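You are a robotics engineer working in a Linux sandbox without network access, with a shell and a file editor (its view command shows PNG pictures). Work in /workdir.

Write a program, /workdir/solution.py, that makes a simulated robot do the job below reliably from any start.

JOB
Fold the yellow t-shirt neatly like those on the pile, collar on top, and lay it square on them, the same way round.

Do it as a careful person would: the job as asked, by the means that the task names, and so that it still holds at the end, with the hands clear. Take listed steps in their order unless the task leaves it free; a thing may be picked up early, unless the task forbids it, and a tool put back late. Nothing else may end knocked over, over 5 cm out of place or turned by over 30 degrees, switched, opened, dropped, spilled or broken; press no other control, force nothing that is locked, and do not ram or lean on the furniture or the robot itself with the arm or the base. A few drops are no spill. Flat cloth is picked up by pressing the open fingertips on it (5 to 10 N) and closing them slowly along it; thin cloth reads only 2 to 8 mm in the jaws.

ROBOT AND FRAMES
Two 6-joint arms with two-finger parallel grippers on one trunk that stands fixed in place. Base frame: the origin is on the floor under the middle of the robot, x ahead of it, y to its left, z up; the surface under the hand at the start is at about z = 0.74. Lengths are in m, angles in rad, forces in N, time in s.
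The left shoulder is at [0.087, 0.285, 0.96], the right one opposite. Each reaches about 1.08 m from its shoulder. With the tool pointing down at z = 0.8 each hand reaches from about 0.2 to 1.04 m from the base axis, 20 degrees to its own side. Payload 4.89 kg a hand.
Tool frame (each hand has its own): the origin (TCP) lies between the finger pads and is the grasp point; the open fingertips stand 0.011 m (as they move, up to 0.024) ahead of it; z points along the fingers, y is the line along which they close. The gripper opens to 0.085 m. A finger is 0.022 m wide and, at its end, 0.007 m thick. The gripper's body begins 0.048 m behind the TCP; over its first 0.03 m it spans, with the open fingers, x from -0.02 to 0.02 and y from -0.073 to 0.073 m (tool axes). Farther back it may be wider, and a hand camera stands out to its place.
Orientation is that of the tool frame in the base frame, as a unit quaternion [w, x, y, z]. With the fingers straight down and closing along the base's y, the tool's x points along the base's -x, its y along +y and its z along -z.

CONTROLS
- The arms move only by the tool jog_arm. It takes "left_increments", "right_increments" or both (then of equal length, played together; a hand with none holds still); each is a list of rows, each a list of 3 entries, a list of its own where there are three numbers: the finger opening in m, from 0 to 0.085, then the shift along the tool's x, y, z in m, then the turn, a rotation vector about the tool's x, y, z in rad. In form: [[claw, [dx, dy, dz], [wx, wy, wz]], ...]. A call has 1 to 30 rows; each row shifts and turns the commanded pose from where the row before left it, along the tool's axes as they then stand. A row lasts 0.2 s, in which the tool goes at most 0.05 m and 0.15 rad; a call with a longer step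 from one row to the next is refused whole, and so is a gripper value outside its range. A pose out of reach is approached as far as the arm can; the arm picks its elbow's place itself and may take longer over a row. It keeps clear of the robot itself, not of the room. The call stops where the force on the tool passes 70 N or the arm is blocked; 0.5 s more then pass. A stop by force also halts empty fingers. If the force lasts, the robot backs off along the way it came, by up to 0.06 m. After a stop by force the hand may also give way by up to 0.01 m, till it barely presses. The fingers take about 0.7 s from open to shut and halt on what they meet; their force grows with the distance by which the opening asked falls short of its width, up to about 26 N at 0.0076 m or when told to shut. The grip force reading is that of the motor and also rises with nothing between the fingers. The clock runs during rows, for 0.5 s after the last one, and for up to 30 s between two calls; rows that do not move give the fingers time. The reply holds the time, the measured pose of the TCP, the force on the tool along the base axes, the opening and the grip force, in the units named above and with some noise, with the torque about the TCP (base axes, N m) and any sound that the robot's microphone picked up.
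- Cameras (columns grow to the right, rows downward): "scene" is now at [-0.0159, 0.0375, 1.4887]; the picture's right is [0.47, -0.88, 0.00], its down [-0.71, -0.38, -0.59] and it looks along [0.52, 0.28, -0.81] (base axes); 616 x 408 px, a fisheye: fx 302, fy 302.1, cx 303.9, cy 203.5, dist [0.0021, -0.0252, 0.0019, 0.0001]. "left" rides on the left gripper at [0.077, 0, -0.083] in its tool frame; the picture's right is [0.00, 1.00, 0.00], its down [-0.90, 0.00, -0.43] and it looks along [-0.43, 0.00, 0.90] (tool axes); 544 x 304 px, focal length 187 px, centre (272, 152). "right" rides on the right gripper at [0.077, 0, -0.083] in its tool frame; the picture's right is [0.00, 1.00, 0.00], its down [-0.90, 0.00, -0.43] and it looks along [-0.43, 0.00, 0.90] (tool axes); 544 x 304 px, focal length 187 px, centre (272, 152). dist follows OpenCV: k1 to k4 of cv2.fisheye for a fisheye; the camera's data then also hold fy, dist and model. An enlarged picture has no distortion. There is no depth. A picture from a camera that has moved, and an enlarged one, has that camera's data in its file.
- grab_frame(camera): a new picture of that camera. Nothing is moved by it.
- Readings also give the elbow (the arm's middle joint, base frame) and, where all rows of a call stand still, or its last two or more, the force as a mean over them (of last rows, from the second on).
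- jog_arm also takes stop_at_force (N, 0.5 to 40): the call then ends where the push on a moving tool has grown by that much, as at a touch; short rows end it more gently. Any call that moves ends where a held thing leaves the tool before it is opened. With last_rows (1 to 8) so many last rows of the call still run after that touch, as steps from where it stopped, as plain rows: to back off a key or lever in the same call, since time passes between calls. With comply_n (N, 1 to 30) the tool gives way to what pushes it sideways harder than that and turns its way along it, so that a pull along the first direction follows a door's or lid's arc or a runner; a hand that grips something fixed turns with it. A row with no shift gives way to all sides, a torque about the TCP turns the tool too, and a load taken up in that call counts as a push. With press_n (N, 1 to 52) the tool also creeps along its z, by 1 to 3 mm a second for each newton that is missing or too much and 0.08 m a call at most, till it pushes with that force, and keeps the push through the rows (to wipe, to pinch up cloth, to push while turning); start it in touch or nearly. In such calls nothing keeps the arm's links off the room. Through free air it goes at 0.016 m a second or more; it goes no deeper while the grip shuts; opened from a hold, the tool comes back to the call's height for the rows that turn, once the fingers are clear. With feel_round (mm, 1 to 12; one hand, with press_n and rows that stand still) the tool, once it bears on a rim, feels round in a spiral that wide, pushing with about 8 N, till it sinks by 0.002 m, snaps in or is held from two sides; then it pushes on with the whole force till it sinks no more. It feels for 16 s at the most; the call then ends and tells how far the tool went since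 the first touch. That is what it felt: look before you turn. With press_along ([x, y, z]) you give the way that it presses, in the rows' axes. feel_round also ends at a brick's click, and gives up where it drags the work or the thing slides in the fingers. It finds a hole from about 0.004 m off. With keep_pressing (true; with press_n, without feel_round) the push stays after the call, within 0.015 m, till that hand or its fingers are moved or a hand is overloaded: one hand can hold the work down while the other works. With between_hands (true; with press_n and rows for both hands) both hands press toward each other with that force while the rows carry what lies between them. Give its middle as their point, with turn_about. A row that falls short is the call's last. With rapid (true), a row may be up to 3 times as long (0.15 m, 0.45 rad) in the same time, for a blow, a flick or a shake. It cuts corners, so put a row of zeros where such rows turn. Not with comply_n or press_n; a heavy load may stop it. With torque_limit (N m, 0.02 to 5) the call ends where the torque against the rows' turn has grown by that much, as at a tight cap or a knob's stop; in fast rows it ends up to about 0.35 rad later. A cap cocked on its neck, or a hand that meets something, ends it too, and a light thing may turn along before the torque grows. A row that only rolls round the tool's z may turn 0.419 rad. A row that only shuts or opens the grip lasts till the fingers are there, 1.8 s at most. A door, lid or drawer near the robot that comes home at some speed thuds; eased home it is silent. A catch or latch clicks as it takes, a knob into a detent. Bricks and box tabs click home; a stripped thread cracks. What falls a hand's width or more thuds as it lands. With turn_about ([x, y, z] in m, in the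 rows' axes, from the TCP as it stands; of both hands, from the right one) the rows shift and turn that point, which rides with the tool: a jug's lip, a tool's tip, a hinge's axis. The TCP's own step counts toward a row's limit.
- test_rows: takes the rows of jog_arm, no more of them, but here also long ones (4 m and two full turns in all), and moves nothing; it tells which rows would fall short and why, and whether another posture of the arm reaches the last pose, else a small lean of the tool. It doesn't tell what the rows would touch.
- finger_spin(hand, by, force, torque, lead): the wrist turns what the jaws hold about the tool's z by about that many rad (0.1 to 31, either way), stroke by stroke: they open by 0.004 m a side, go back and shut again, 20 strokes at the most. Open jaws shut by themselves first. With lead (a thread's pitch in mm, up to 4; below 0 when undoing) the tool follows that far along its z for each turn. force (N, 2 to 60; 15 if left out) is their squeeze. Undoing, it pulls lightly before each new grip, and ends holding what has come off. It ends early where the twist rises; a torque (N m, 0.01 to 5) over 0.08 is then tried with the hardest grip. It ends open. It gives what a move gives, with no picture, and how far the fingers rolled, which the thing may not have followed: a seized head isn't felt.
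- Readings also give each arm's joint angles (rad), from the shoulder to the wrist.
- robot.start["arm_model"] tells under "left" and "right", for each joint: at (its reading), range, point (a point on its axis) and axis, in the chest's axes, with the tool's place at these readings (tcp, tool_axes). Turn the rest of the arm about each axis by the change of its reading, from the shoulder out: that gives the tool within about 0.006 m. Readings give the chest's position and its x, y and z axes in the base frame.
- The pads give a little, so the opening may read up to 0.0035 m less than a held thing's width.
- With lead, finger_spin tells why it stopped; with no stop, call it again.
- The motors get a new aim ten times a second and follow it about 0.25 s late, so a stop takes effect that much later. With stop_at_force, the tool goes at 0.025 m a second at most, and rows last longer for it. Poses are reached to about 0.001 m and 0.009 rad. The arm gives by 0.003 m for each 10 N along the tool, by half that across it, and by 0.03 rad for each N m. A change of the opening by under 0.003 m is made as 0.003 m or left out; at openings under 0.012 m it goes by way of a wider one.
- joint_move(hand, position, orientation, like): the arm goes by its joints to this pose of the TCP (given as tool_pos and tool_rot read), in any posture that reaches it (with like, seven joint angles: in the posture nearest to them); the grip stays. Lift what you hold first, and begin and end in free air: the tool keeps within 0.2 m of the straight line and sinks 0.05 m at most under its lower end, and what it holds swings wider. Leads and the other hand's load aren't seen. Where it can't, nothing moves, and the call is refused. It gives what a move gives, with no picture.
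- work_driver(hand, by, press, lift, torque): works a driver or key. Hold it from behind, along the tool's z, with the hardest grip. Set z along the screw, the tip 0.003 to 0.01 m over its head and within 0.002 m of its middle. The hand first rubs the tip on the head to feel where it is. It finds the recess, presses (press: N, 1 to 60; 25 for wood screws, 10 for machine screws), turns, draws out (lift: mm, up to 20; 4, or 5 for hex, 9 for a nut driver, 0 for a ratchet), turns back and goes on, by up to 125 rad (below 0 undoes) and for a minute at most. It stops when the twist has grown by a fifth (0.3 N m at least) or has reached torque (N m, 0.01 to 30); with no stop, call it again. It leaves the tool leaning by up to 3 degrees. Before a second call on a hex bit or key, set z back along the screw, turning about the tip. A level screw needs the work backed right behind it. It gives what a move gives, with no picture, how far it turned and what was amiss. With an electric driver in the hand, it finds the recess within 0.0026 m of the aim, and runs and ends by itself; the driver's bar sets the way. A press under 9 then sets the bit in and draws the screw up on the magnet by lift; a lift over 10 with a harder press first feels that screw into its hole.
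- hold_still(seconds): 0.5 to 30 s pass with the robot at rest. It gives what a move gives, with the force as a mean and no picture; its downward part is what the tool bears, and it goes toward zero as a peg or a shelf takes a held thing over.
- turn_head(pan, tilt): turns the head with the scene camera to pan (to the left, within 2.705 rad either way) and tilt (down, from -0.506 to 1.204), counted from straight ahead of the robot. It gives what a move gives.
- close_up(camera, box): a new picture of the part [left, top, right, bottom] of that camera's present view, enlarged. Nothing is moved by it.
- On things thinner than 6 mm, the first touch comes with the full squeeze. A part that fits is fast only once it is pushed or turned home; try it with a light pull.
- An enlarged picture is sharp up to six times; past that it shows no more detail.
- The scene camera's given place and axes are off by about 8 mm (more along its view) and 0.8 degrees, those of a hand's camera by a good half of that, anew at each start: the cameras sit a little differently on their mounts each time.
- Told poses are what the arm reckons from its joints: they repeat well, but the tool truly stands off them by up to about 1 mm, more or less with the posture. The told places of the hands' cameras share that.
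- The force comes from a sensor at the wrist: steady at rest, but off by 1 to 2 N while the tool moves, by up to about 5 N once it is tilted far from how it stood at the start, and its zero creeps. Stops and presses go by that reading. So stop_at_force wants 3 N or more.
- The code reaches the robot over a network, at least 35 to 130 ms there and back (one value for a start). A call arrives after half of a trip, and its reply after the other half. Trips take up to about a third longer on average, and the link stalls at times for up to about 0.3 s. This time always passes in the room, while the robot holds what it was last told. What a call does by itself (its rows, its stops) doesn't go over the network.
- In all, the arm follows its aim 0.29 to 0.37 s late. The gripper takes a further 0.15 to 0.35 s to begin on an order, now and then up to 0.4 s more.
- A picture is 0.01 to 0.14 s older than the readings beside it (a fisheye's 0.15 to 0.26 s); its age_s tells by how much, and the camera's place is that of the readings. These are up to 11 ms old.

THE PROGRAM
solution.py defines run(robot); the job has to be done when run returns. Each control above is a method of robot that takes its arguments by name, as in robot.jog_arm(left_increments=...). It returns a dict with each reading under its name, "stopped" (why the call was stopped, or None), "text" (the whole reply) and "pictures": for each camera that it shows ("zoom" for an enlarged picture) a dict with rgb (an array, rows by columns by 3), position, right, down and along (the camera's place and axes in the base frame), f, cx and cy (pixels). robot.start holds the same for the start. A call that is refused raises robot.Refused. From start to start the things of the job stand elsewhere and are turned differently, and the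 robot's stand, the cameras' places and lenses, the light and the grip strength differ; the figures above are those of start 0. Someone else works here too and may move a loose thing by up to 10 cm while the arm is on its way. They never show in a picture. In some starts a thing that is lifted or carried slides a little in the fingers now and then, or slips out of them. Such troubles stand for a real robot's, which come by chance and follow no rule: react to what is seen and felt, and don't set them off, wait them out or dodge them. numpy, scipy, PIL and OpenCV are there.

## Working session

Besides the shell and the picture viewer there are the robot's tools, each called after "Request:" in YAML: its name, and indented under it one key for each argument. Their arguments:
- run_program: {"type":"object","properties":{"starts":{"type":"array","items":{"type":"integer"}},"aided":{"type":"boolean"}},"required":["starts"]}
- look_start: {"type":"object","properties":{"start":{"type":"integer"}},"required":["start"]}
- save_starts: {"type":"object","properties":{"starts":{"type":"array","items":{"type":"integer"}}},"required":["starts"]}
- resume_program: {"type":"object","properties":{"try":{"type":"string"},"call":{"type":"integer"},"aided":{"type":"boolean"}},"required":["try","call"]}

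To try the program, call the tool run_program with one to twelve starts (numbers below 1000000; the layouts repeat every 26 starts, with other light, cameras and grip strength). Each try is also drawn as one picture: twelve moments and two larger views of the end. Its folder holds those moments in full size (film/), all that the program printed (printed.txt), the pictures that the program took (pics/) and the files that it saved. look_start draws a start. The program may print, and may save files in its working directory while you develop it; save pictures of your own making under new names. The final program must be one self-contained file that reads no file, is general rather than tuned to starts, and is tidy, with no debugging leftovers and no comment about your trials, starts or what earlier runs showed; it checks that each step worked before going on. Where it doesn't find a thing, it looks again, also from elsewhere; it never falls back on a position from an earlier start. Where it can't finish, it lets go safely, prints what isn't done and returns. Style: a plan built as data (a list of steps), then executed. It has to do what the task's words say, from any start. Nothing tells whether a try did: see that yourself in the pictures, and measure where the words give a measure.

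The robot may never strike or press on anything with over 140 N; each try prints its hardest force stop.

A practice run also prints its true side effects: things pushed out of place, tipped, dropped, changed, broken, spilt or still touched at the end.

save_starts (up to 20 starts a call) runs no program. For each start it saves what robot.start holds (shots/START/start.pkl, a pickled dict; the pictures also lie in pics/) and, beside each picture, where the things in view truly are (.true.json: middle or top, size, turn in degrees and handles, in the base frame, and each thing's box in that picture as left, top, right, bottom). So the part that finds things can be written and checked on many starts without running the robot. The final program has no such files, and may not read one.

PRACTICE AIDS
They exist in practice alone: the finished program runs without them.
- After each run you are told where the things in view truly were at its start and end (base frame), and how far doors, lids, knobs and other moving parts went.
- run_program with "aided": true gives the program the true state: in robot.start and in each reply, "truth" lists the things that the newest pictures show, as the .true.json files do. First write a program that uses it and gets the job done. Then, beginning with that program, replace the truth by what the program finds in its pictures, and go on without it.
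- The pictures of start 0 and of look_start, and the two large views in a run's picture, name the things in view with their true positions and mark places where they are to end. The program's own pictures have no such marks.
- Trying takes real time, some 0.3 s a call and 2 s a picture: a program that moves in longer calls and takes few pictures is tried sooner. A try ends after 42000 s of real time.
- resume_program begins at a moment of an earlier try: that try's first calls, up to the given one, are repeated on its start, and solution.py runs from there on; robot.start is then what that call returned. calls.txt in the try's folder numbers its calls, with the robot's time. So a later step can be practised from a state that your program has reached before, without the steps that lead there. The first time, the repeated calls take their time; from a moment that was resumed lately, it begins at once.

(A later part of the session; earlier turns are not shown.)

```bash
cd /workdir; cat src/a_motion.py
```

```text
import itertools
from collections import namedtuple

import cv2
import numpy as np
from scipy.ndimage import gaussian_filter, gaussian_filter1d, map_coordinates, maximum_filter, maximum_filter1d
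from scipy.spatial.transform import Rotation

TABLE_Z = 0.74
UP = np.array([0.0, 0.0, 1.0])
SIDE = {"left": 1, "right": -1}


class Trouble(Exception):
    """A step did not work."""


class Missed(Trouble):
    """The fingers got no hold, so the shirt has not been moved by them."""


def unit(v):
    return np.asarray(v, float) / max(np.linalg.norm(v), 1e-9)


def bearing(v):
    return np.arctan2(v[1], v[0])


def along(angle):
    return np.array([np.cos(angle), np.sin(angle)])


def left_of(v):
    return np.array([-v[1], v[0]])


def wrap(angle):
    return (angle + np.pi) % (2 * np.pi) - np.pi


class Frame:
    """A place on the table with a direction; u runs along it and v to its left."""

    def __init__(self, origin, direction):
        self.origin, self.u = np.asarray(origin, float), unit(direction)
        self.v = left_of(self.u)

    def place(self, u, v=0.0):
        return self.origin + np.multiply.outer(u, self.u) + np.multiply.outer(v, self.v)

    def measure(self, places):
        return (places - self.origin) @ self.u, (places - self.origin) @ self.v


# ---------------------------------------------------------------- the arms
# A pose is [x, y, z, yaw, lean x, lean y, opening]: the place of the fingertips, the turn
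# about the vertical, and the horizontal vector (rad) toward which the fingers lean.

FINGERTIP = 0.024
UPPER_ARM, FOREARM, WRIST_OFFSET, WRIST_LINK, HAND_LENGTH = 0.425, 0.392, 0.134, 0.1, 0.266
STRETCH, FOLD = 0.805, 0.17
ROLL_LIMIT = 2.95
FINGERS_DOWN = np.diag([-1.0, 1.0, -1.0])


def pose(xy, height, yaw, lean=(0, 0), opening=0.0):
    """Fingertips at xy and this high over the table."""
    return np.array([xy[0], xy[1], TABLE_Z + height, yaw, lean[0], lean[1], opening])


def jaw_yaw(closing):
    """The yaw at which the fingers close along this direction."""
    return bearing(closing) - np.pi / 2


def swing(lean):
    return Rotation.from_rotvec([lean[1], -lean[0], 0]).as_matrix()


def tool_axes(p):
    c, s = np.cos(p[3]), np.sin(p[3])
    return swing(p[4:6]) @ np.array([[c, -s, 0], [s, c, 0], [0, 0, 1]]) @ FINGERS_DOWN


def arm_base(hand):
    return np.array([0.06, 0.42 * SIDE[hand], 0.96])


class Posture:
    """How an arm stands, elbow up, when its hand is at a pose."""

    def __init__(self, hand, p):
        self.hand, self.p, self.axes = hand, p, tool_axes(p)
        fingers = self.axes[:, 2]
        self.wrist = p[:3] - HAND_LENGTH * fingers
        d = self.wrist - arm_base(hand)
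        out = np.sqrt(max(d[0] ** 2 + d[1] ** 2 - WRIST_OFFSET ** 2, 1e-6))
        self.heading = bearing(d) + SIDE[hand] * np.arctan2(WRIST_OFFSET, out)
        self.ahead = np.append(along(self.heading), 0)
        self.across = np.append(left_of(self.ahead), 0)
        self.link = unit(np.cross(fingers, self.across))
        self.span = np.array([out, d[2]]) - WRIST_LINK * np.array([self.link @ self.ahead, self.link[2]])
        self.stretch = np.hypot(*self.span)
        self.strain = max(0, self.stretch - STRETCH, FOLD - self.stretch)
        back = -self.axes[:, 0]
        roll = np.arctan2(np.cross(back, self.link) @ fingers, self.link @ back)
        self.roll = p[3] - self.heading + wrap(roll - p[3] + self.heading)

    def spheres(self):
        """The arm as rows of centre and radius; the last two rows are the fingers."""
        inward = -SIDE[self.hand] * self.across
        d = np.clip(self.stretch, 0.05, UPPER_ARM + FOREARM - 1e-4)
        rise = bearing(self.span) + np.arccos((UPPER_ARM ** 2 + d ** 2 - FOREARM ** 2) / (2 * UPPER_ARM * d))
        base = arm_base(self.hand)
        elbow = base + UPPER_ARM * (np.cos(rise) * self.ahead + np.sin(rise) * UP)
        knuckle = self.wrist - WRIST_LINK * self.link
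        x, y, z = self.axes.T
        tip, half = self.p[:3], 0.036 + 0.2 * self.p[6]
        links = [(base + 0.138 * inward, elbow + 0.138 * inward, 0.085, 8),
                 (elbow + 0.02 * inward, elbow + 0.15 * inward, 0.08, 4),
                 (elbow, knuckle - 0.127 * inward, 0.04, 10),
                 (knuckle - 0.147 * inward, knuckle, 0.042, 5),
                 (knuckle, self.wrist + 0.01 * self.link, 0.042, 4),
                 (self.wrist - 0.02 * z, tip - 0.125 * z, 0.042, 6),
                 (tip - 0.12 * z + 0.06 * x, tip - 0.115 * z + 0.085 * x, 0.03, 2),
                 (tip - 0.14 * z - 0.04 * x, tip - 0.12 * z - 0.04 * x, 0.02, 2),
                 (tip - 0.08 * z - half * y, tip - 0.08 * z + half * y, 0.02, 4),
                 (tip - 0.02 * z - self.p[6] / 2 * y, tip - 0.02 * z + self.p[6] / 2 * y, 0.013, 2)]
        return np.vstack([np.column_stack([np.linspace(a, b, n), np.full(n, r)]) for a, b, r, n in links])


def within_reach(hand, p):
    """The pose with the least added lean that lets the arm reach it, its fingertips not below the table."""
    outward = unit(p[:2] - arm_base(hand)[:2]) * (-1 if Posture(hand, p).stretch < FOLD else 1)
    best, least = p, np.inf
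    for extra in np.arange(0, 1.25, 0.04):
        q = p.copy()
        q[4:6] += extra * outward
        strain = Posture(hand, q).strain
        if strain < least:
            best, least = q, strain
        if strain == 0:
            break
    best[2] = max(best[2], TABLE_Z + abs(tool_axes(best)[2, :2]) @ [0.008, 0.014])
    return best


def first_shut(track):
    return next(index for index, p in enumerate(track) if p[6] == 0)


def reached(hand, track):
    """The track brought within reach, and turned so that both fingertips touch alike where the hand must lean to pinch."""
    grip, turn = track[first_shut(track)], 0.0
    lean = within_reach(hand, grip)[4:6]
    if np.linalg.norm(lean - grip[4:6]) > 0.05 and np.linalg.norm(grip[4:6]) < 0.5:
        askew, allowed = wrap(2 * (bearing(lean) - grip[3])) / 2, np.arcsin(min(0.1 / np.linalg.norm(lean), 1))
        turn = askew - np.clip(askew, -allowed, allowed)
    return np.array([within_reach(hand, p) for p in track]) + np.eye(7)[3] * turn


def gap_between(a, b):
    return (np.linalg.norm(a[:, None, :3] - b[None, :, :3], axis=2) - a[:, None, 3] - b[None, :, 3]).min()


def fill_in(start, tracks, step):
    """Poses at even, short steps through the tracks (hand: poses), the hands keeping time."""
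    rows = {hand: [start[hand]] for hand in tracks}
    for targets in zip(*tracks.values()):
        count = 1
        for hand, q in zip(tracks, targets):
            p = rows[hand][-1]
            turn = Rotation.from_matrix(tool_axes(p).T @ tool_axes(q)).magnitude()
            turn = max(turn, abs(q[3] - p[3]))
            count = max(count, (np.linalg.norm(q[:3] - p[:3]) + FINGERTIP * turn) / step, turn / 0.125)
        for hand, q in zip(tracks, targets):
            between = np.linspace(rows[hand][-1], q, int(np.ceil(count)) + 1)[1:]
            between[:, 6] = q[6]
            rows[hand].extend(between)
    return {hand: poses[1:] for hand, poses in rows.items()}


class Arms:
    """Moves the hands through poses, clear of each other and of the room."""

    def __init__(self, robot):
        self.robot = robot
        self.wall = None  # a frame that points into it
        self.at = {}
        self.take_readings(robot.start)
        for hand in SIDE:
            self.at[hand][6] = min(self.width[hand], 0.085) if self.width[hand] > 0.015 else 0.0

    def take_readings(self, reply):
        self.reply = reply
        self.width = {hand: reply[hand + "_grip_width"] for hand in SIDE}
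        for hand in SIDE:
            w, x, y, z = reply[hand + "_tool_rot"]
            axes = Rotation.from_quat([x, y, z, w]).as_matrix()
            lean = unit(axes[:2, 2]) * np.arccos(np.clip(-axes[2, 2], -1, 1))
            yaw = bearing(-(swing(lean).T @ axes)[:, 0])
            opening = self.at[hand][6] if hand in self.at else 0.0
            p = np.r_[reply[hand + "_tool_pos"] + FINGERTIP * axes[:, 2], yaw, lean, opening]
            p[3] -= 2 * np.pi * np.round(Posture(hand, p).roll / (2 * np.pi))
            self.at[hand] = p

    def move(self, tracks, step=0.045):
        """Play the tracks (hand: poses); raise Trouble where the robot stops short."""
        tracks = {hand: [within_reach(hand, p) for p in poses] for hand, poses in tracks.items()}
        rows = fill_in(self.at, tracks, step)
        steps = {hand: self.increments(self.at[hand], poses) for hand, poses in rows.items()}
        for first in range(0, len(next(iter(rows.values()))), 30):
            part = {hand: poses[first:first + 30] for hand, poses in rows.items()}
            reply = self.robot.jog_arm(**{hand + "_increments": steps[hand][first:first + 30] for hand in part})
            for hand, poses in part.items():
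                self.at[hand][6] = poses[-1][6]
            self.take_readings(reply)
            if reply["stopped"]:
                raise Trouble(f"the move was stopped: {reply['stopped']}")
            for hand, poses in part.items():
                idle = poses[-1][6] > 0 and poses[-1][2] > TABLE_Z + 0.1
                if np.linalg.norm(self.at[hand][:3] - poses[-1][:3]) > (0.06 if idle else 0.015):
                    raise Trouble(f"the {hand} hand fell short")
                if abs(reply[hand + "_wrist_force"][2]) > 3:
                    self.at[hand] = poses[-1].copy()  # in touch the arm gives, but its aim stays

    def feel_down(self, hand, p):
        """Lower a hand toward a pose till it touches something; tell where it then stands."""
        start = self.at[hand]
        rows = self.increments(start, fill_in(self.at, {hand: [p]}, 0.02)[hand])
        self.take_readings(self.robot.jog_arm(**{hand + "_increments": rows}, stop_at_force=5))
        return self.at[hand]

    @staticmethod
    def increments(start, poses):
        rows = []
        for p, q in zip([start] + poses, poses):
            a, b = tool_axes(p), tool_axes(q)
            shift = a.T @ (q[:3] - FINGERTIP * b[:, 2] - p[:3] + FINGERTIP * a[:, 2])
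            rows.append([float(q[6]), shift.tolist(), Rotation.from_matrix(a.T @ b).as_rotvec().tolist()])
        return rows

    def fault(self, poses):
        """How far (m, roughly) these poses of both hands are from being safe and reachable."""
        postures = [Posture(hand, p) for hand, p in poses.items()]
        bodies = [posture.spheres() for posture in postures]
        total = max(0, 0.03 - gap_between(*bodies))
        for posture, body in zip(postures, bodies):
            total += posture.strain + 0.1 * max(0, abs(posture.roll) - ROLL_LIMIT)
            total += self.intrusion(body)
        return total

    def intrusion(self, body, margin=0.0):
        """How far an arm's spheres sink into the table, or come nearer to the wall than the margin."""
        depth = max(0, TABLE_Z + 0.003 - (body[:-2, 2] - body[:-2, 3]).min())
        if self.wall is not None:
            depth += max(0, (self.wall.measure(body[12:, :2])[0] + body[12:, 3]).max() + margin)
        return depth

    def rest_pose(self, hand):
        return pose([0.36, 0.31 * SIDE[hand]], 0.26, 0.0, opening=self.at[hand][6])

    def assign(self, tracks, hands=None):
        """Choose for each track the hand and the way round that suit it best."""
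        choices = []
        for chosen in [hands] if hands else itertools.permutations(SIDE, len(tracks)):
            variants = []
            for hand, track in zip(chosen, tracks):
                poses = reached(hand, track)
                rolls = [Posture(hand, p).roll for p in poses]
                turns = (max(rolls) + min(rolls)) / 2 / np.pi
                variants.append([poses - np.eye(7)[3] * np.pi * k for k in (np.floor(turns), np.floor(turns) + 1)])
            for option in itertools.product(*variants):
                option = dict(zip(chosen, option))
                resting = {hand: self.rest_pose(hand) for hand in SIDE}
                fault = max(self.fault({**resting, **dict(zip(option, poses))}) for poses in zip(*option.values()))
                effort = sum(np.linalg.norm(poses[:, 4:6], axis=1).mean()
                             + 0.1 * abs(Posture(hand, poses[0]).roll)
                             + np.linalg.norm(poses[:, :2] - arm_base(hand)[:2], axis=1).mean()
                             for hand, poses in option.items())
                choices.append((100 * fault + effort, fault, option))
        _, fault, option = min(choices, key=lambda choice: choice[0])
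        return option, fault

    def travel(self, goals, staying=()):
        """Go through free air to the goals; a hand without one goes to rest, unless it is staying."""
        rest = {hand: self.rest_pose(hand) for hand in SIDE if hand not in staying}
        goals = {hand: within_reach(hand, p) for hand, p in {**rest, **goals}.items()}
        singly = [[{hand: goals[hand]} for hand in order] for order in itertools.permutations(goals)]
        routes = [[goals]] + singly
        routes += [[{hand: rest[hand]}] + route for hand in rest for route in routes]
        routes += [[{hand: rest[hand]} for hand in order] + route
                   for order in itertools.permutations(rest) for route in [[goals]] + singly]
        best, least = None, np.inf
        for route in routes:
            now, fault = dict(self.at), 0
            for leg in route:
                rows = fill_in(now, {hand: [p] for hand, p in leg.items()}, 0.045)
                for poses in zip(*rows.values()):
                    now.update(zip(rows, poses))
                    fault = max(fault, self.fault(now))
            if fault < least - 0.002:
                best, least = route, fault
            if least < 0.004:
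                break
        if least > 0.025:
            raise Trouble("no clear way for the arms")
        for leg in best:
            leg = {hand: [p] for hand, p in leg.items() if np.abs(p - self.at[hand]).max() > 0.012}
            if leg:
                self.move(leg)
```

```bash
cd /workdir; cat src/b_vision.py
```

```text
# ---------------------------------------------------------------- pictures

SPACING = 0.002


def project(picture, points):
    """Column and row at which a picture shows these points."""
    x, y, z = np.moveaxis((points - picture["position"]) @ camera_axes(picture).T, -1, 0)
    if picture.get("model") == "fisheye":
        radius = np.hypot(x, y) + 1e-9
        angle = np.minimum(np.arctan2(radius, z), 1.5)
        scale = angle * np.polyval([*picture["dist"][::-1], 1], angle ** 2) / radius
    else:
        scale = 1 / np.maximum(z, 1e-3)
    return picture["cx"] + picture["f"] * scale * x, picture["cy"] + picture.get("fy", picture["f"]) * scale * y


def camera_axes(picture):
    return np.array([picture[axis] for axis in ("right", "down", "along")])


def mount_error(picture, tcp, axes, opening):
    """How far a hand's camera is from its told place, along its own axes, by where it sees the dark finger pads."""
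    shade = np.log(cv2.GaussianBlur(picture["rgb"].astype(np.float32).sum(2), (0, 0), 0.6) + 30)
    rim = np.vstack([[[0.008 * s, 0.011, 0, 1], [-0.011, 0.011 * s - 0.004, -1, 0]]
                     for s in np.linspace(-1, 1, 7)])  # x and z on a pad's rim, and the way out of it

    def shade_at(margin, shifts):
        pads = [np.insert(rim[:, :2] + margin * rim[:, 2:], 1, side * opening / 2, axis=1) for side in (1, -1)]
        points = tcp + np.vstack(pads) @ axes.T - (shifts @ camera_axes(picture))[:, None]
        return map_coordinates(shade, project(picture, points)[::-1], order=1)

    best = np.zeros(3)
    for step, count, margin, least in ((0.002, 12, 0.003, 0.55), (0.0004, 10, 0.001, 0.3)):
        shifts = best + step * np.array(list(itertools.product(range(-count, count + 1), repeat=3)))
        contrast = np.tanh(shade_at(margin, shifts) - shade_at(-margin, shifts)).mean(1)
        if contrast.max() < least:
            return None
        best = shifts[np.argmax(contrast)]
    return best


def grown(mask, cells):
    """The mask grown by so many cells, or shrunk by a negative number."""
    if cells < 0:
        return ~grown(~mask, -cells)
    return cv2.distanceTransform((~mask).astype(np.uint8), cv2.DIST_L2, cv2.DIST_MASK_PRECISE) <= cells


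def border(mask):
    """The outer border of the mask's largest patch, anticlockwise, as columns and rows."""
    contours, _ = cv2.findContours(mask.astype(np.uint8), cv2.RETR_EXTERNAL, cv2.CHAIN_APPROX_NONE)
    if not contours:
        return np.zeros((0, 2), np.int32)
    return max(contours, key=cv2.contourArea)[::-1, 0]


def largest_patch(mask, convex=False):
    """The mask's largest patch with its holes filled."""
    patch, cells = np.zeros(mask.shape, np.uint8), border(mask)
    if len(cells):
        cv2.fillPoly(patch, [cv2.convexHull(cells.copy()) if convex else cells.copy()], 1)
    return patch > 0


class Map:
    """Pictures redrawn as one view from straight above; columns run along x and rows along y."""

    def __init__(self, pictures, centre, half, height=0.004, cell=0.0015):
        self.pictures, self.height, self.cell = pictures, height, cell
        self.corner = np.asarray(centre, float) - half
        ticks = np.arange(0, 2 * half, cell)
        self.xy = self.corner + np.dstack(np.meshgrid(ticks, ticks))
        points = np.dstack([self.xy, np.full(self.xy.shape[:2], TABLE_Z + height)])
        total, weights = np.zeros(points.shape, np.float32), np.zeros(points.shape[:2], np.float32)
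        for picture in pictures:
            column, row = (a.astype(np.float32) for a in project(picture, points))
            rows, columns = picture["rgb"].shape[:2]
            margin = np.minimum(np.minimum(column, columns - 1 - column), np.minimum(row, rows - 1 - row))
            weight = (np.maximum(margin, 0) / 100) ** 4
            total += weight[..., None] * cv2.remap(picture["rgb"], column, row, cv2.INTER_CUBIC)
            weights += weight
        self.seen = weights > 0
        self.rgb = total / np.maximum(weights, 1e-20)[..., None]
        red, green, blue = np.moveaxis(cv2.GaussianBlur(self.rgb, (0, 0), 0.7), 2, 0)
        self.yellow = (green - blue > 0.28 * green + 2) & (green > 0.62 * red)
        self.red = (red > 1.5 * green + 5) & (red > 1.4 * blue)
        blueness = (blue + 1) / (abs(red) + 1)
        blueness /= np.percentile(blueness[self.seen], 92).clip(1.0, 1.6) if self.seen.any() else 1  # the table's is 1
        self.blue = (blueness > 0.84) & (blue > 50)
        self.pale = ~self.yellow & (blueness > 0.55) & (blueness < 0.84) & (red > 90)

    def at(self, layer, xy):
        """What a layer holds at these places; beyond the map, what it holds at its rim."""
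        cells = np.round((np.asarray(xy) - self.corner) / self.cell).astype(int).clip(0, len(layer) - 1)
        return layer[cells[..., 1], cells[..., 0]]

    def grown(self, mask, distance):
        return grown(mask, distance / self.cell)

    def area(self, mask):
        return mask.sum() * self.cell ** 2

    def seams(self, cloth):
        """Thin dark lines on the cloth, from 0 (none) to 1 (plain)."""
        shade = np.log(np.maximum(self.rgb[..., 0] + self.rgb[..., 1], 0) + 5)
        xx, yy, xy = (gaussian_filter(shade, 0.0016 / self.cell, order) for order in ((0, 2), (2, 0), (1, 1)))
        valley = (xx + yy) / 2 + np.hypot((xx - yy) / 2, xy)
        inner = self.grown(cloth, -0.004)
        grain = np.median(abs(xx - yy)[inner]) if inner.any() else 1.0
        return maximum_filter(np.clip((valley / grain - 2.5) / 2.5, 0, 1) * inner, 3)

    def outline(self, mask):
        """The border of a patch as evenly spaced places, anticlockwise."""
        places = gaussian_filter1d(self.corner + self.cell * border(mask), 1.0, axis=0, mode="wrap")
        places = np.vstack([places, places[:1]])
        run = np.r_[0, np.cumsum(np.linalg.norm(np.diff(places, axis=0), axis=1))]
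        return np.column_stack([np.interp(np.arange(0, run[-1], SPACING), run, c) for c in places.T])


class Room:
    """The table top, the heap and the pile, from a wide view."""

    def __init__(self, pictures):
        self.map = view = Map(pictures, [0.8, 0.0], 1.2, height=0.0, cell=0.005)
        blue = view.grown(view.grown(view.blue & (view.xy[..., 0] > 0.15), -0.02), 0.02)
        labels = cv2.connectedComponents(blue.astype(np.uint8))[1]
        ahead = blue & (np.linalg.norm(view.xy - [0.7, 0], axis=2) < 0.5)
        top = largest_patch(blue & (labels == np.argmax(np.bincount(labels[ahead], minlength=1))))
        self.table = largest_patch(view.grown(view.grown(top, 0.25), -0.25)) & largest_patch(top, convex=True)
        inside = view.grown(self.table, -0.015)
        shirt, pile = (largest_patch(view.grown(view.grown(mask & inside, -0.01), 0.01))
                       for mask in (view.yellow, view.red))
        self.shirt, self.pile = (self.place_of(mask, least) for mask, least in ((shirt, 0.006), (pile, 0.02)))
        self.inset = np.subtract(*(cv2.distanceTransform(mask.astype(np.uint8), cv2.DIST_L2, 5)
                                   for mask in (self.table, ~self.table))) * view.cell

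    def place_of(self, mask, least_area, height=0.04):
        if self.map.area(mask) < least_area:
            return None
        eye = np.array(self.map.pictures[0]["position"])
        return eye[:2] + (self.map.xy[mask].mean(0) - eye[:2]) * (1 - height / (eye[2] - TABLE_Z))

    def margin(self, places):
        """How far each place lies inside the table's edge."""
        return self.map.at(self.inset, places)

    def place_for(self, shape, direction):
        """The nearest place with room for a shape (its corners on one side) that points in this direction."""
        corners = Frame([0, 0], direction).place(*np.transpose([(u, side * v) for u, v in shape for side in (1, -1)]))
        middles = np.dstack(np.meshgrid(np.arange(0.58, 0.9, 0.01), np.arange(-0.3, 0.3, 0.01))).reshape(-1, 2)
        rim = middles[:, None] + corners
        room = np.minimum(self.margin(rim), np.linalg.norm(rim - self.pile, axis=-1) - 0.19).min(1)
        middle = middles[np.argmin(20 * np.maximum(0.035 - room, 0) + middles[:, 0] + 0.3 * abs(middles[:, 1]))]
        return Frame(middle, direction)
```

```bash
cd /workdir; cat src/c_shirt.py src/d_tracks.py
```

```text
# ---------------------------------------------------------------- the shirt and the pile

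LENGTH, HALF_WIDTH, SPAN = 0.43, 0.157, 0.54
FLAT_SHAPE = [(-0.215, 0.16), (0.09, 0.2), (0.22, 0.12)]
WIDE_SHAPE = [(-0.16, 0.17), (0.17, 0.26)]
# A place to pinch at the outline, the way out of the cloth there, and how far it is below the shirt's end.
Grip = namedtuple("Grip", "place outward drop")


def neckline(view, seams, frame, half_width, depths):
    """How plainly the two arcs of a front neckline show below the frame's origin, from 0 to 1."""
    sweep = np.linspace(-0.9, 0.9, 41)
    best = 0.0
    for depth, skew, power in itertools.product(depths, np.linspace(-0.012, 0.012, 7), (2, 2.6)):
        sag = 1 - abs(sweep) ** power
        arcs = [frame.place(-(depth + rib) * sag, (half_width + 0.8 * rib) * sweep + skew * sag) for rib in (0, 0.015)]
        best = max(best, view.at(seams, np.vstack(arcs)).mean())
    return best


def straight_line(x, y):
    """Slope and offset of the line that most of these points follow."""
    first, second = np.triu_indices(len(x), max(len(x) // 4, 1))
    slope = np.median((y[second] - y[first]) / (x[second] - x[first]))
    return slope, np.median(y - slope * x)


class Collar:
    """A hollow of the outline between two corners, and the log odds that it is the collar."""

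    def __init__(self, shirt, right, left):
        view, outline, count = shirt.view, shirt.outline, len(shirt.outline)
        self.shirt, self.ends = shirt, {1: left, -1: right}
        chord = outline[left] - outline[right]
        width = np.linalg.norm(chord)
        self.frame = Frame((outline[left] + outline[right]) / 2, -left_of(chord))
        hollow = (right + np.arange((left - right) % count + 1)) % count
        middle = hollow[len(hollow) // 6:-(len(hollow) // 6)]
        rib = max(view.at(shirt.seams, outline[middle] - depth * shirt.normals[middle]).mean()
                  for depth in np.arange(0.011, 0.0175, 0.001))
        u, v = self.frame.measure(outline[hollow])
        arc = 1 - (2 * v / width) ** 2
        depth = -(u @ arc) / (arc @ arc)
        roughness = np.sqrt(np.mean((u + depth * arc) ** 2))
        shoulders = -self.frame.measure(outline[[(left + 15) % count, right - 15]])[0]
        u, v = self.frame.measure(view.xy)
        printed = (shirt.disc & (abs(u + 0.135) < 0.05) & (abs(v) < 0.05)).any()
        self.face_up = printed or neckline(view, shirt.seams, self.frame, width / 2, np.arange(0.04, 0.075, 0.003)) > 0.46
        self.odds = (6.7 * rib + 1.5 * printed + 180 * min(depth, 0.014) - 1060 * roughness
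                     - 80 * abs(width - 0.102) - 34 * abs(shoulders - 0.022).sum() - 3.4)

    def free_grip(self):
        """A grip beside the collar, on the side away from the shirt's bulk."""
        side = -1 if self.frame.measure(self.shirt.middle)[1] > 0 else 1
        return Grip(*self.shirt.edge_pinch(self.ends[side] + side * round(0.025 / SPACING), 0.012), 0.0)

    def depth(self):
        """How far the cloth reaches below the collar."""
        return self.shirt.extent(Frame(self.frame.origin, self.frame.v), 1, [0.0], 0.05)[0]

    def shoulder_grips(self):
        """Grips on either side, as far out as the outline runs on like a shoulder."""
        grips = []
        for side, end in self.ends.items():
            runs = np.arange(0.03, 0.101, SPACING)
            indices = (end + side * np.round(runs / SPACING).astype(int)) % len(self.shirt.outline)
            u, v = self.frame.measure(self.shirt.outline[indices])
            astray = (abs(u + 0.011 + 0.38 * runs) > 0.01 + 0.15 * runs) | (side * v < 0.04 + 0.6 * runs)
            best = max(np.argmax(np.append(astray, True)) - 7, 0)
            grips.append(Grip(*self.shirt.edge_pinch(indices[best], 0.012), runs[best] / 2))
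        return grips


class Shirt:
    """The shirt as one view from above shows it."""

    def __init__(self, view, mask):
        self.view, self.mask, self.area = view, mask, view.area(mask)
        self.cells = view.xy[mask]
        self.middle = self.cells.mean(0)
        self.seams = view.seams(mask & view.yellow)
        self.disc = view.grown(view.pale & largest_patch(mask, convex=True), -0.007)  # of the print on its chest
        self.outline = view.outline(mask)
        tangents = np.roll(self.outline, -5, 0) - np.roll(self.outline, 5, 0)
        self.normals = -left_of(tangents.T).T / np.maximum(np.linalg.norm(tangents, axis=1), 1e-9)[:, None]

    def flaps(self):
        """What sticks out of the shirt, as tip and outward direction, the largest first."""
        view = self.view
        bulk = view.grown(view.grown(self.mask, -0.04), 0.04)
        if not bulk.any():
            bulk = view.grown(self.mask, -0.015)
        reach = cv2.distanceTransform((~bulk).astype(np.uint8), cv2.DIST_L2, 5) * view.cell
        count, labels = cv2.connectedComponents((self.mask & (reach > 0.003)).astype(np.uint8))
        found = []
        for label in range(1, count):
            flap = labels == label
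            tip = view.xy[flap & (reach > reach[flap].max() - 0.003)].mean(0)
            found.append((reach[flap].sum(), tip))
        return [(tip, self.outward_at(tip)) for _, tip in sorted(found, key=lambda flap: -flap[0])]

    def ends(self, axis):
        """The two places of the outline that lie farthest apart, above all along this axis."""
        places = self.outline[::2]
        apart = places[:, None] - places
        spans = np.linalg.norm(apart, axis=2) + 0.5 * abs(apart @ axis)
        return places[list(np.unravel_index(np.argmax(spans), spans.shape))]

    def side_corner(self, ends):
        """The tip that stands farthest off the line between the ends, and its outward direction."""
        tip = self.outline[np.argmax(abs(Frame(ends[0], ends[1] - ends[0]).measure(self.outline)[1]))]
        return tip, self.outward_at(tip)

    def outward_at(self, tip):
        return unit(tip - self.cells[np.linalg.norm(self.cells - tip, axis=1) < 0.05].mean(0))

    def hollows(self):
        """Pairs of outline indices: two corners, a collar's width apart, with a hollow between them."""
        outline, count = self.outline, len(self.outline)
        before, after = outline - np.roll(outline, 4, 0), np.roll(outline, -4, 0) - outline
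        bend = wrap(bearing(after.T) - bearing(before.T))
        corners = np.flatnonzero((bend > 0.25) & (bend == maximum_filter1d(bend, 7, mode="wrap")))
        for first, second in itertools.permutations(corners, 2):
            steps, chord = (second - first) % count, outline[second] - outline[first]
            width = np.linalg.norm(chord)
            if 0.07 < width < 0.125 and steps * SPACING < 1.5 * width:
                depth = (outline[(first + np.arange(steps)) % count] - outline[first]) @ left_of(chord / width)
                if depth.min() > -0.004 and 0.004 < depth.max() < 0.04:
                    yield first, second

    def collar(self, expected=None):
        """The collar, if it lies free at the outline; the nearer to where it is expected, the poorer a likeness will do."""
        def odds(collar):
            if expected is None:
                return collar.odds
            return collar.odds + np.interp(np.linalg.norm(collar.frame.origin - expected), [0.04, 0.06, 0.15], [3, 0, -3])

        best = max((Collar(self, *ends) for ends in self.hollows()), key=odds, default=None)
        return best if best and odds(best) > -1 else None

    def edge_pinch(self, index, inset):
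        """The place a little inside the outline at this index, and the outward direction there."""
        index %= len(self.outline)
        return self.outline[index] - inset * self.normals[index], self.normals[index]

    def extent(self, frame, side, stations, band=0.005):
        """How far the cloth reaches to one side of the frame's axis at each station along it."""
        u, v = frame.measure(self.cells)
        return np.array([np.max(side * v[abs(u - station) < band], initial=-1.0) for station in stations])

    def side_edge(self, frame, side, stations):
        """The straight line that one side mostly follows, as slope and offset in the frame."""
        return straight_line(stations, side * self.extent(frame, side, stations))


class Spread:
    """How nearly the shirt lies like a flat one; top is the middle of its top edge and points away from the hem."""

    def __init__(self, shirt, top):
        self.shirt = shirt
        u, v = top.measure(shirt.outline)
        self.corners = corners = [shirt.outline[np.argmax(side * v - u)] for side in (1, -1)]
        hem, across = np.mean(corners, 0), corners[0] - corners[1]
        self.frame = frame = Frame(hem, top.origin - hem)
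        self.length = np.linalg.norm(top.origin - hem)
        self.hem_width = np.linalg.norm(across)
        self.skew = abs(unit(across) @ frame.u)
        self.tilt = abs(top.v @ frame.u)
        self.body = {side: shirt.extent(frame, side, np.arange(0.03, 0.24, 0.01)).min() for side in (1, -1)}
        self.sleeve = {side: shirt.extent(frame, side, np.arange(0.26, 0.42, 0.01)).max() for side in (1, -1)}
        ends = Frame(hem, frame.v)
        self.shoulder = {side: self.length - shirt.extent(ends, -1, [0.105 * side])[0] for side in (1, -1)}
        u, v = frame.measure(shirt.view.xy)
        panel = (abs(v) < 0.085) & (u > 0.04) & (u < self.length - 0.05)
        self.creases = np.mean(shirt.seams[panel] > 0.9) if panel.any() else 1.0
        self.drawn_out = self.length > 0.37 and self.hem_width > 0.06 and self.skew < 0.45 and shirt.area > 0.07
        self.hem_free = self.length > 0.31 and 0.22 < self.hem_width < 0.35 and self.skew < 0.25 and shirt.area > 0.1

    def flaw(self):
        """The worst departure from lying flat; up to 1 is good enough to fold."""
        return max(abs(self.length - LENGTH) / 0.027,
                   (2 * HALF_WIDTH - self.hem_width) / 0.035, self.skew / 0.1, self.tilt / 0.15,
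                   (HALF_WIDTH - min(self.body.values())) / 0.025, max(self.shoulder.values()) / 0.045,
                   self.creases / 0.04)

    def top_grips(self):
        """Grips on the top edge: on a sleeve where that lies out, else on the shoulder."""
        u, v = self.frame.measure(self.shirt.outline)
        grips = []
        for side in (1, -1):
            lateral, drop = (0.18, 0.065) if self.sleeve[side] > HALF_WIDTH + 0.03 else (0.135, 0.05)
            index = np.argmin(abs(side * v - lateral) + 3 * np.maximum(self.length - u - drop, 0))
            grips.append(Grip(*self.shirt.edge_pinch(index, 0.012), np.clip(self.length - u[index], 0, drop)))
        return grips

    def hem_grips(self):
        """Grips on the hem, a finger's width from its corners."""
        places = [corner - side * 0.02 * self.frame.v for corner, side in zip(self.corners, (1, -1))]
        nearest = [self.shirt.outline[np.argmin(np.linalg.norm(self.shirt.outline - place, axis=1))] for place in places]
        return [Grip(place + 0.012 * self.frame.u, -self.frame.u, -0.02) for place in nearest]


class Pack:
    """The folded shirt as a rectangle; its frame lies in its middle and points to the end that its print is farther from."""

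    def __init__(self, shirt):
        hull = cv2.convexHull(shirt.outline.astype(np.float32))[:, 0]
        if not shirt.disc.any():
            raise Trouble("the front of the shirt is not on top")
        centre, _, angle = cv2.minAreaRect(hull)
        disc = shirt.view.xy[shirt.disc].mean(0)
        frame = Frame(centre, max(along(np.radians(angle + np.arange(0, 360, 90))).T, key=lambda way: way @ (centre - disc)))
        for _ in range(2):
            fold = frame.measure(hull)[0].min()
            hem = np.median(shirt.extent(Frame(frame.origin, frame.v), -1, np.linspace(-0.07, 0.07, 15)))
            stations = np.linspace(fold + 0.03, hem - 0.02, 15)
            (slope, left), (other_slope, right) = (shirt.side_edge(frame, side, stations) for side in (1, -1))
            frame = Frame(frame.place((fold + hem) / 2, (left + right) / 2), frame.u + (slope + other_slope) / 2 * frame.v)
        self.frame, self.length, self.width = frame, hem - fold, left - right
        u, v = frame.measure(hull)
        self.sticking_out = max(abs(v).max() - self.width / 2, u.max() - self.length / 2)
        self.fill = cv2.contourArea(hull) / (np.ptp(u) * np.ptp(v))

    def flaw(self, pile):
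        """The worst departure from a shirt of the pile, which looks a little smaller for its round edges; up to 1 is neat."""
        return max(abs(self.length - pile.length - 0.006) / 0.02, abs(self.width - pile.width - 0.006) / 0.02,
                   self.sticking_out / 0.015, (1 - self.fill) / 0.18)

    def misfit(self, pile):
        """How far its edges are, at the worst, from those of the pile."""
        signs = np.array([[1, 1, -1, -1], [1, -1, -1, 1]])
        corners = self.frame.place(*signs * [[self.length / 2], [self.width / 2]])
        return abs(pile.frame.measure(corners) - signs * [[pile.length / 2 + 0.003], [pile.width / 2 + 0.003]]).max()


class Pile:
    """The folded shirt on top of the pile; its frame points from its middle to its collar."""

    def __init__(self, pictures, near, top=None):
        self.top = top or self.height_by_parallax(pictures, near)
        view = Map(pictures[-1:], near, 0.3, self.top - 0.008)
        mask = self.patch(view, near)
        if view.area(mask) < 0.025 or (mask & view.grown(~view.seen, 0.005)).any():
            raise Trouble("the pile is not in full view")
        centre, sides, angle = cv2.minAreaRect(view.outline(mask).astype(np.float32))
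        self.width, self.length = sorted(sides)
        axis = along(np.radians(angle + 90 * (sides[1] > sides[0])))
        seams = view.seams(mask)
        self.scores = [max(neckline(view, seams, Frame(centre + (self.length / 2 - setback) * way, way), half_width,
                                    np.arange(0.03, 0.07, 0.003))
                           for setback in (0, 0.008) for half_width in (0.04, 0.045, 0.05)) for way in (axis, -axis)]
        self.frame = Frame(centre, axis if self.scores[0] > self.scores[1] else -axis)
        self.pictures = pictures

    @staticmethod
    def patch(view, near):
        red = view.red & view.grown(view.grown(view.blue, 0.16), -0.16) & (np.linalg.norm(view.xy - near, axis=2) < 0.27)
        return largest_patch(view.grown(view.grown(red, -0.006), 0.006))

    def height_by_parallax(self, pictures, near):
        """The height at which the pictures agree best about where the pile is."""
        heights, misfits = np.arange(0.01, 0.12, 0.004), []
        for height in heights:
            first, second = (self.patch(Map([picture], near, 0.3, height, 0.003), near) for picture in pictures)
            misfits.append((first ^ second).sum() / max((first | second).sum(), 1))
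        return heights[np.argmin(misfits)] + 0.008


# ---------------------------------------------------------------- ways of handling cloth
# A track is one hand's list of poses: it hovers, takes hold, carries, lets go and rises.

BITE, SCOOP_LEAN = 0.021, 0.9
TOW = 0.18  # a folded shirt drawn by a corner turns about a point this far behind the grip
SLEW, LAG = 0.085, 0.007  # it trails this much nearer to lengthwise than its diagonal, and this much farther behind
REACH = 1.098


def view_pose(hand, spot, height=0.0, distance=0.35):
    """The most upright pose from which the hand's camera has this spot in the middle of its free view."""
    outward = unit(spot - arm_base(hand)[:2])
    poses = [pose(spot - distance * np.sin(lean) * outward, height + distance * np.cos(lean), 0, lean * outward, 0.085)
             for lean in np.arange(0, 1.2, 0.05)]
    return min(poses, key=lambda p: Posture(hand, p).strain)


def pinch(place, yaw, opening, lean=(0, 0), hover=0.13):
    """Press the open fingertips on the cloth and close them along it."""
    return [pose(place, height, yaw, lean, opening) for height in (hover, 0.02, 0)] + [pose(place, 0, yaw, lean)]


def release(place, height, yaw, onward, lean=(0, 0), opening=0.025):
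    """Set the cloth down, open, and wipe its pinched edge flat on the way out."""
    return [pose(place, height, yaw, lean), pose(place, height, yaw, lean, opening),
            pose(place + onward, height + 0.015, yaw, lean, opening), pose(place + onward, 0.13, yaw, lean, opening)]


def drag_out(tip, outward, line, turn, height):
    """Let the shirt hang free from one tip, turned by so much, then draw it out along the line."""
    grip, yaw = tip - 0.01 * outward, jaw_yaw(left_of(outward))
    turned = yaw + turn
    return [pinch(grip, yaw, 0.04, hover=0.15)
            + [pose(grip - 0.03 * outward, 0.24, yaw), pose((grip + line.origin) / 2, 0.44, yaw + turn / 2)]
            + [pose(line.origin, height, turned)] * 8
            + [pose(line.origin, 0.42, turned), pose(line.place(0.15), 0.26, turned), pose(line.place(0.41), 0.04, turned)]
            + release(line.place(0.44), 0.012, turned, 0.02 * line.u, opening=0.04)]


def draw_aside(grip, way, distance):
    """Lift an edge a little and draw it this way, off what lies under it."""
    yaw = jaw_yaw(grip.outward)
    return (pinch(grip.place, yaw, 0.03) + [pose(grip.place + part * distance * way, 0.05, yaw) for part in (0.2, 0.75)]
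            + release(grip.place + distance * way, 0.012, yaw, 0.025 * way))


def lay_out(grips, outward, flip, target, spread, opening):
    """Let the shirt hang from two grips at one edge and draw it out along the target; a flip of -1 turns it over."""
    held = Frame((grips[0].place + grips[1].place) / 2, outward)
    turn = wrap(bearing(target.u) - bearing(flip * held.u))
    tracks = []
    for grip in grips:
        toe = wrap(bearing(grip.outward) - bearing(held.u))
        yaw, (ahead, aside) = jaw_yaw(held.u), held.measure(grip.place)
        length, end_yaw, tilt = LENGTH - grip.drop - 0.012, yaw + turn + flip * 0.6 * toe, -spread * np.sign(aside)
        track = pinch(grip.place, yaw + toe, opening, tilt * held.v)
        for part, height in ((0, 0.1), (0.35, 0.27), (0.7, 0.39), (1, 0.47)):
            between = Frame((1 - part) * held.origin + part * target.origin, along(bearing(held.u) + part * turn))
            track.append(pose(between.place((1 - part) * ahead, aside), height - part * grip.drop,
                              (1 - part) * (yaw + toe) + part * end_yaw, tilt * between.v))
        lean = tilt * flip * target.v
        track += [pose(target.place(u, flip * aside), height, end_yaw, lean)
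                  for u, height in ((0, length + 0.01), (0.12, length - 0.1), (length - 0.05, 0.05))]
        tracks.append(track + release(target.place(length, flip * aside), 0.012, end_yaw, 0.025 * target.u, lean))
    return tracks


def fold_over(edge, inward, depth, hover, lean):
    """Carry an edge in an arch over a fold line that lies so deep inside it."""
    grip, yaw, reach = edge + 0.012 * inward, jaw_yaw(inward), depth - 0.012
    arch = [pose(grip + reach * (1 - np.cos(angle)) * inward, 0.003 + 0.0045 * angle + 0.7 * reach * np.sin(angle), yaw, lean)
            for angle in np.pi * np.array([0.2, 0.4, 0.6, 0.8])]
    return pinch(grip, yaw, 0.03, lean, hover) + arch + release(grip + 2 * reach * inward, 0.017, yaw, 0.025 * inward, lean)


def fold_top_down(strip, length, tops, spread):
    """Both hands carry the top edge of the strip (lateral place: how far up it is there) down to its hem."""
    tracks, yaw = [], jaw_yaw(strip.u)
    for v, top in tops.items():
        start, end, lean = top - 0.016, length - top + 0.044, -spread * np.sign(v) * strip.v
        arch = [(start - 0.02, 0.04), (start - 0.1, 0.09), (end + 0.1, 0.09), (end + 0.03, 0.05)]
        tracks.append(pinch(strip.place(start, v), yaw, 0.04, lean)
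                      + [pose(strip.place(u, v), height, yaw, lean) for u, height in arch]
                      + release(strip.place(end, v), 0.028, yaw, -0.03 * strip.u, lean))
    return tracks


def corner_grip(pack, middle, side, inset):
    """The grip on the pack's fold so far from one end of it, and the way to draw it, were its middle at this frame."""
    way = bearing(middle.u) + side * (bearing([-pack.length, pack.width]) + SLEW)
    return Frame(middle.place(BITE - pack.length / 2, side * (pack.width / 2 - inset)), along(way))


def tow_path(start, goal, first, second, straight):
    """Places and headings of a grip that tows the pack from the start to the goal, on a curve and then straight."""
    begin, end = start.place(-TOW), goal.place(LAG - TOW - straight)
    controls = np.array([begin, begin + first * start.u, end - second * goal.u, end])
    t = np.linspace(0, 1, 200)[:, None] ** 2
    curve = np.hstack([(1 - t) ** 3, 3 * t * (1 - t) ** 2, 3 * t * t * (1 - t), t ** 3]) @ controls
    pivots = np.vstack([curve, goal.place(LAG - TOW - np.linspace(straight, 0, 20)[1:])])
    headings = np.unwrap(bearing(np.gradient(pivots, axis=0).T))
    places = pivots + TOW * along(headings).T
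    run = np.r_[0, np.cumsum(np.linalg.norm(np.diff(places, axis=0), axis=1))]
    stops = np.linspace(0, run[-1], int(run[-1] / 0.03) + 2)
    return np.column_stack([np.interp(stops, run, c) for c in places.T]), np.interp(stops, run, headings)


def best_tow_path(hand, pack, pile, side, room):
    """The gentlest path, for a grip near one end of the pack's fold, that stays on the table and in reach."""
    base = arm_base(hand)[:2]

    def overreach(path):
        return max(0, np.linalg.norm(path[0] - base, axis=1).max() - REACH)

    def cost(path):
        places, headings = path
        middles = places - 0.115 * along(headings).T
        near = np.linalg.norm(middles - pile.frame.origin, axis=1) < 0.27
        return (np.sum(np.diff(headings) ** 2 * (1 + 10 * near[1:])) + 0.01 * len(places)
                + 100 * overreach(path) + 30 * max(0, 0.13 - room.margin(middles).min()))

    for inset in np.arange(0.018, 0.043, 0.003):
        start, goal = (corner_grip(pack, middle, side, inset) for middle in (pack.frame, pile.frame))
        if np.linalg.norm(goal.origin - base) < REACH + 0.004:
            break
    handles = (0.01, 0.03, 0.06, 0.1, 0.15, 0.2, 0.3, 0.4)
    places, headings = min((tow_path(start, goal, *shape) for shape in itertools.product(handles, handles, (0.01, 0.06, 0.12))),
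                           key=cost)
    radii = np.linalg.norm(places - base, axis=1, keepdims=True)
    return base + (places - base) * np.minimum(REACH / radii, 1), headings


def towing_pose(arms, hand, place, height, heading, wanted):
    """The pose, with level fingertips, that comes nearest to pointing back at the towed pack, but for the wanted swerve."""
    choices = sorted(itertools.product(np.arange(-2.1, 2.11, 0.1), np.arange(-0.3, 1.21, 0.05)),
                     key=lambda choice: 1.5 * abs(choice[0] - wanted) + abs(choice[1] - SCOOP_LEAN))
    best, least = None, np.inf
    for swerve, tilt in choices:
        p = scoop_pose(place, height, heading + swerve, tilt)
        posture = Posture(hand, p)
        fault = max(0, posture.strain - 0.003)
        if fault < least - 0.001:
            fault += arms.intrusion(posture.spheres(), 0.02)
            if fault < least - 0.001:
                best, least = p, fault
        if least <= 0.001:
            break
    return best


def scoop_pose(place, height, backward, tilt=SCOOP_LEAN, opening=0.0):
    """One finger over the other, the hand standing off from its fingertips toward the bearing backward."""
    return pose(place, height, backward - np.pi / 2, -tilt * along(backward), opening)


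def tow_onto_pile(arms, hand, places, headings, pile):
    """Slide one finger under the pack's corner, turn as the hand must stand at the end, close, and draw it onto the pile."""
    swerve = 0.9 * max((towing_pose(arms, hand, place, pile.top + 0.035, heading, 0)[3] + np.pi / 2 - heading
                         for place, heading in zip(places[-5:], headings[-5:])), key=abs)
    crossing = pile.top + 0.042 + 0.013 * abs(swerve)  # held askew, more of the pack has to climb the pile's edge
    heights = np.interp(np.linalg.norm(places - places[-1], axis=1), [0, 0.065, 0.32, 0.42],
                        [pile.top + 0.021, crossing, crossing, 0.03])
    entry, opening = headings[0] + np.clip(swerve, -0.7, 0.7), 0.045
    low = (opening / 2 + 0.007) * np.sin(SCOOP_LEAN)
    track = [scoop_pose(places[0] + off * along(entry), height, entry, opening=opening)
             for off, height in ((0.05, 0.12), (0.05, low), (0.025, low), (0, low))]
    track += [scoop_pose(places[0], low, headings[0] + swerve, opening=jaws) for jaws in (opening, 0)]
    track += [towing_pose(arms, hand, *point, swerve) for point in zip(places[1:], heights[1:], headings[1:])]
    last, back = track[-1], 0.045 * along(headings[-1] + np.clip(swerve, -1.1, 1.1))
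    return [track + [last + [*shift, rise, 0, 0, 0, 0.03] for shift, rise in (([0, 0], 0.004), (back, 0.006), (back, 0.1))]]
```

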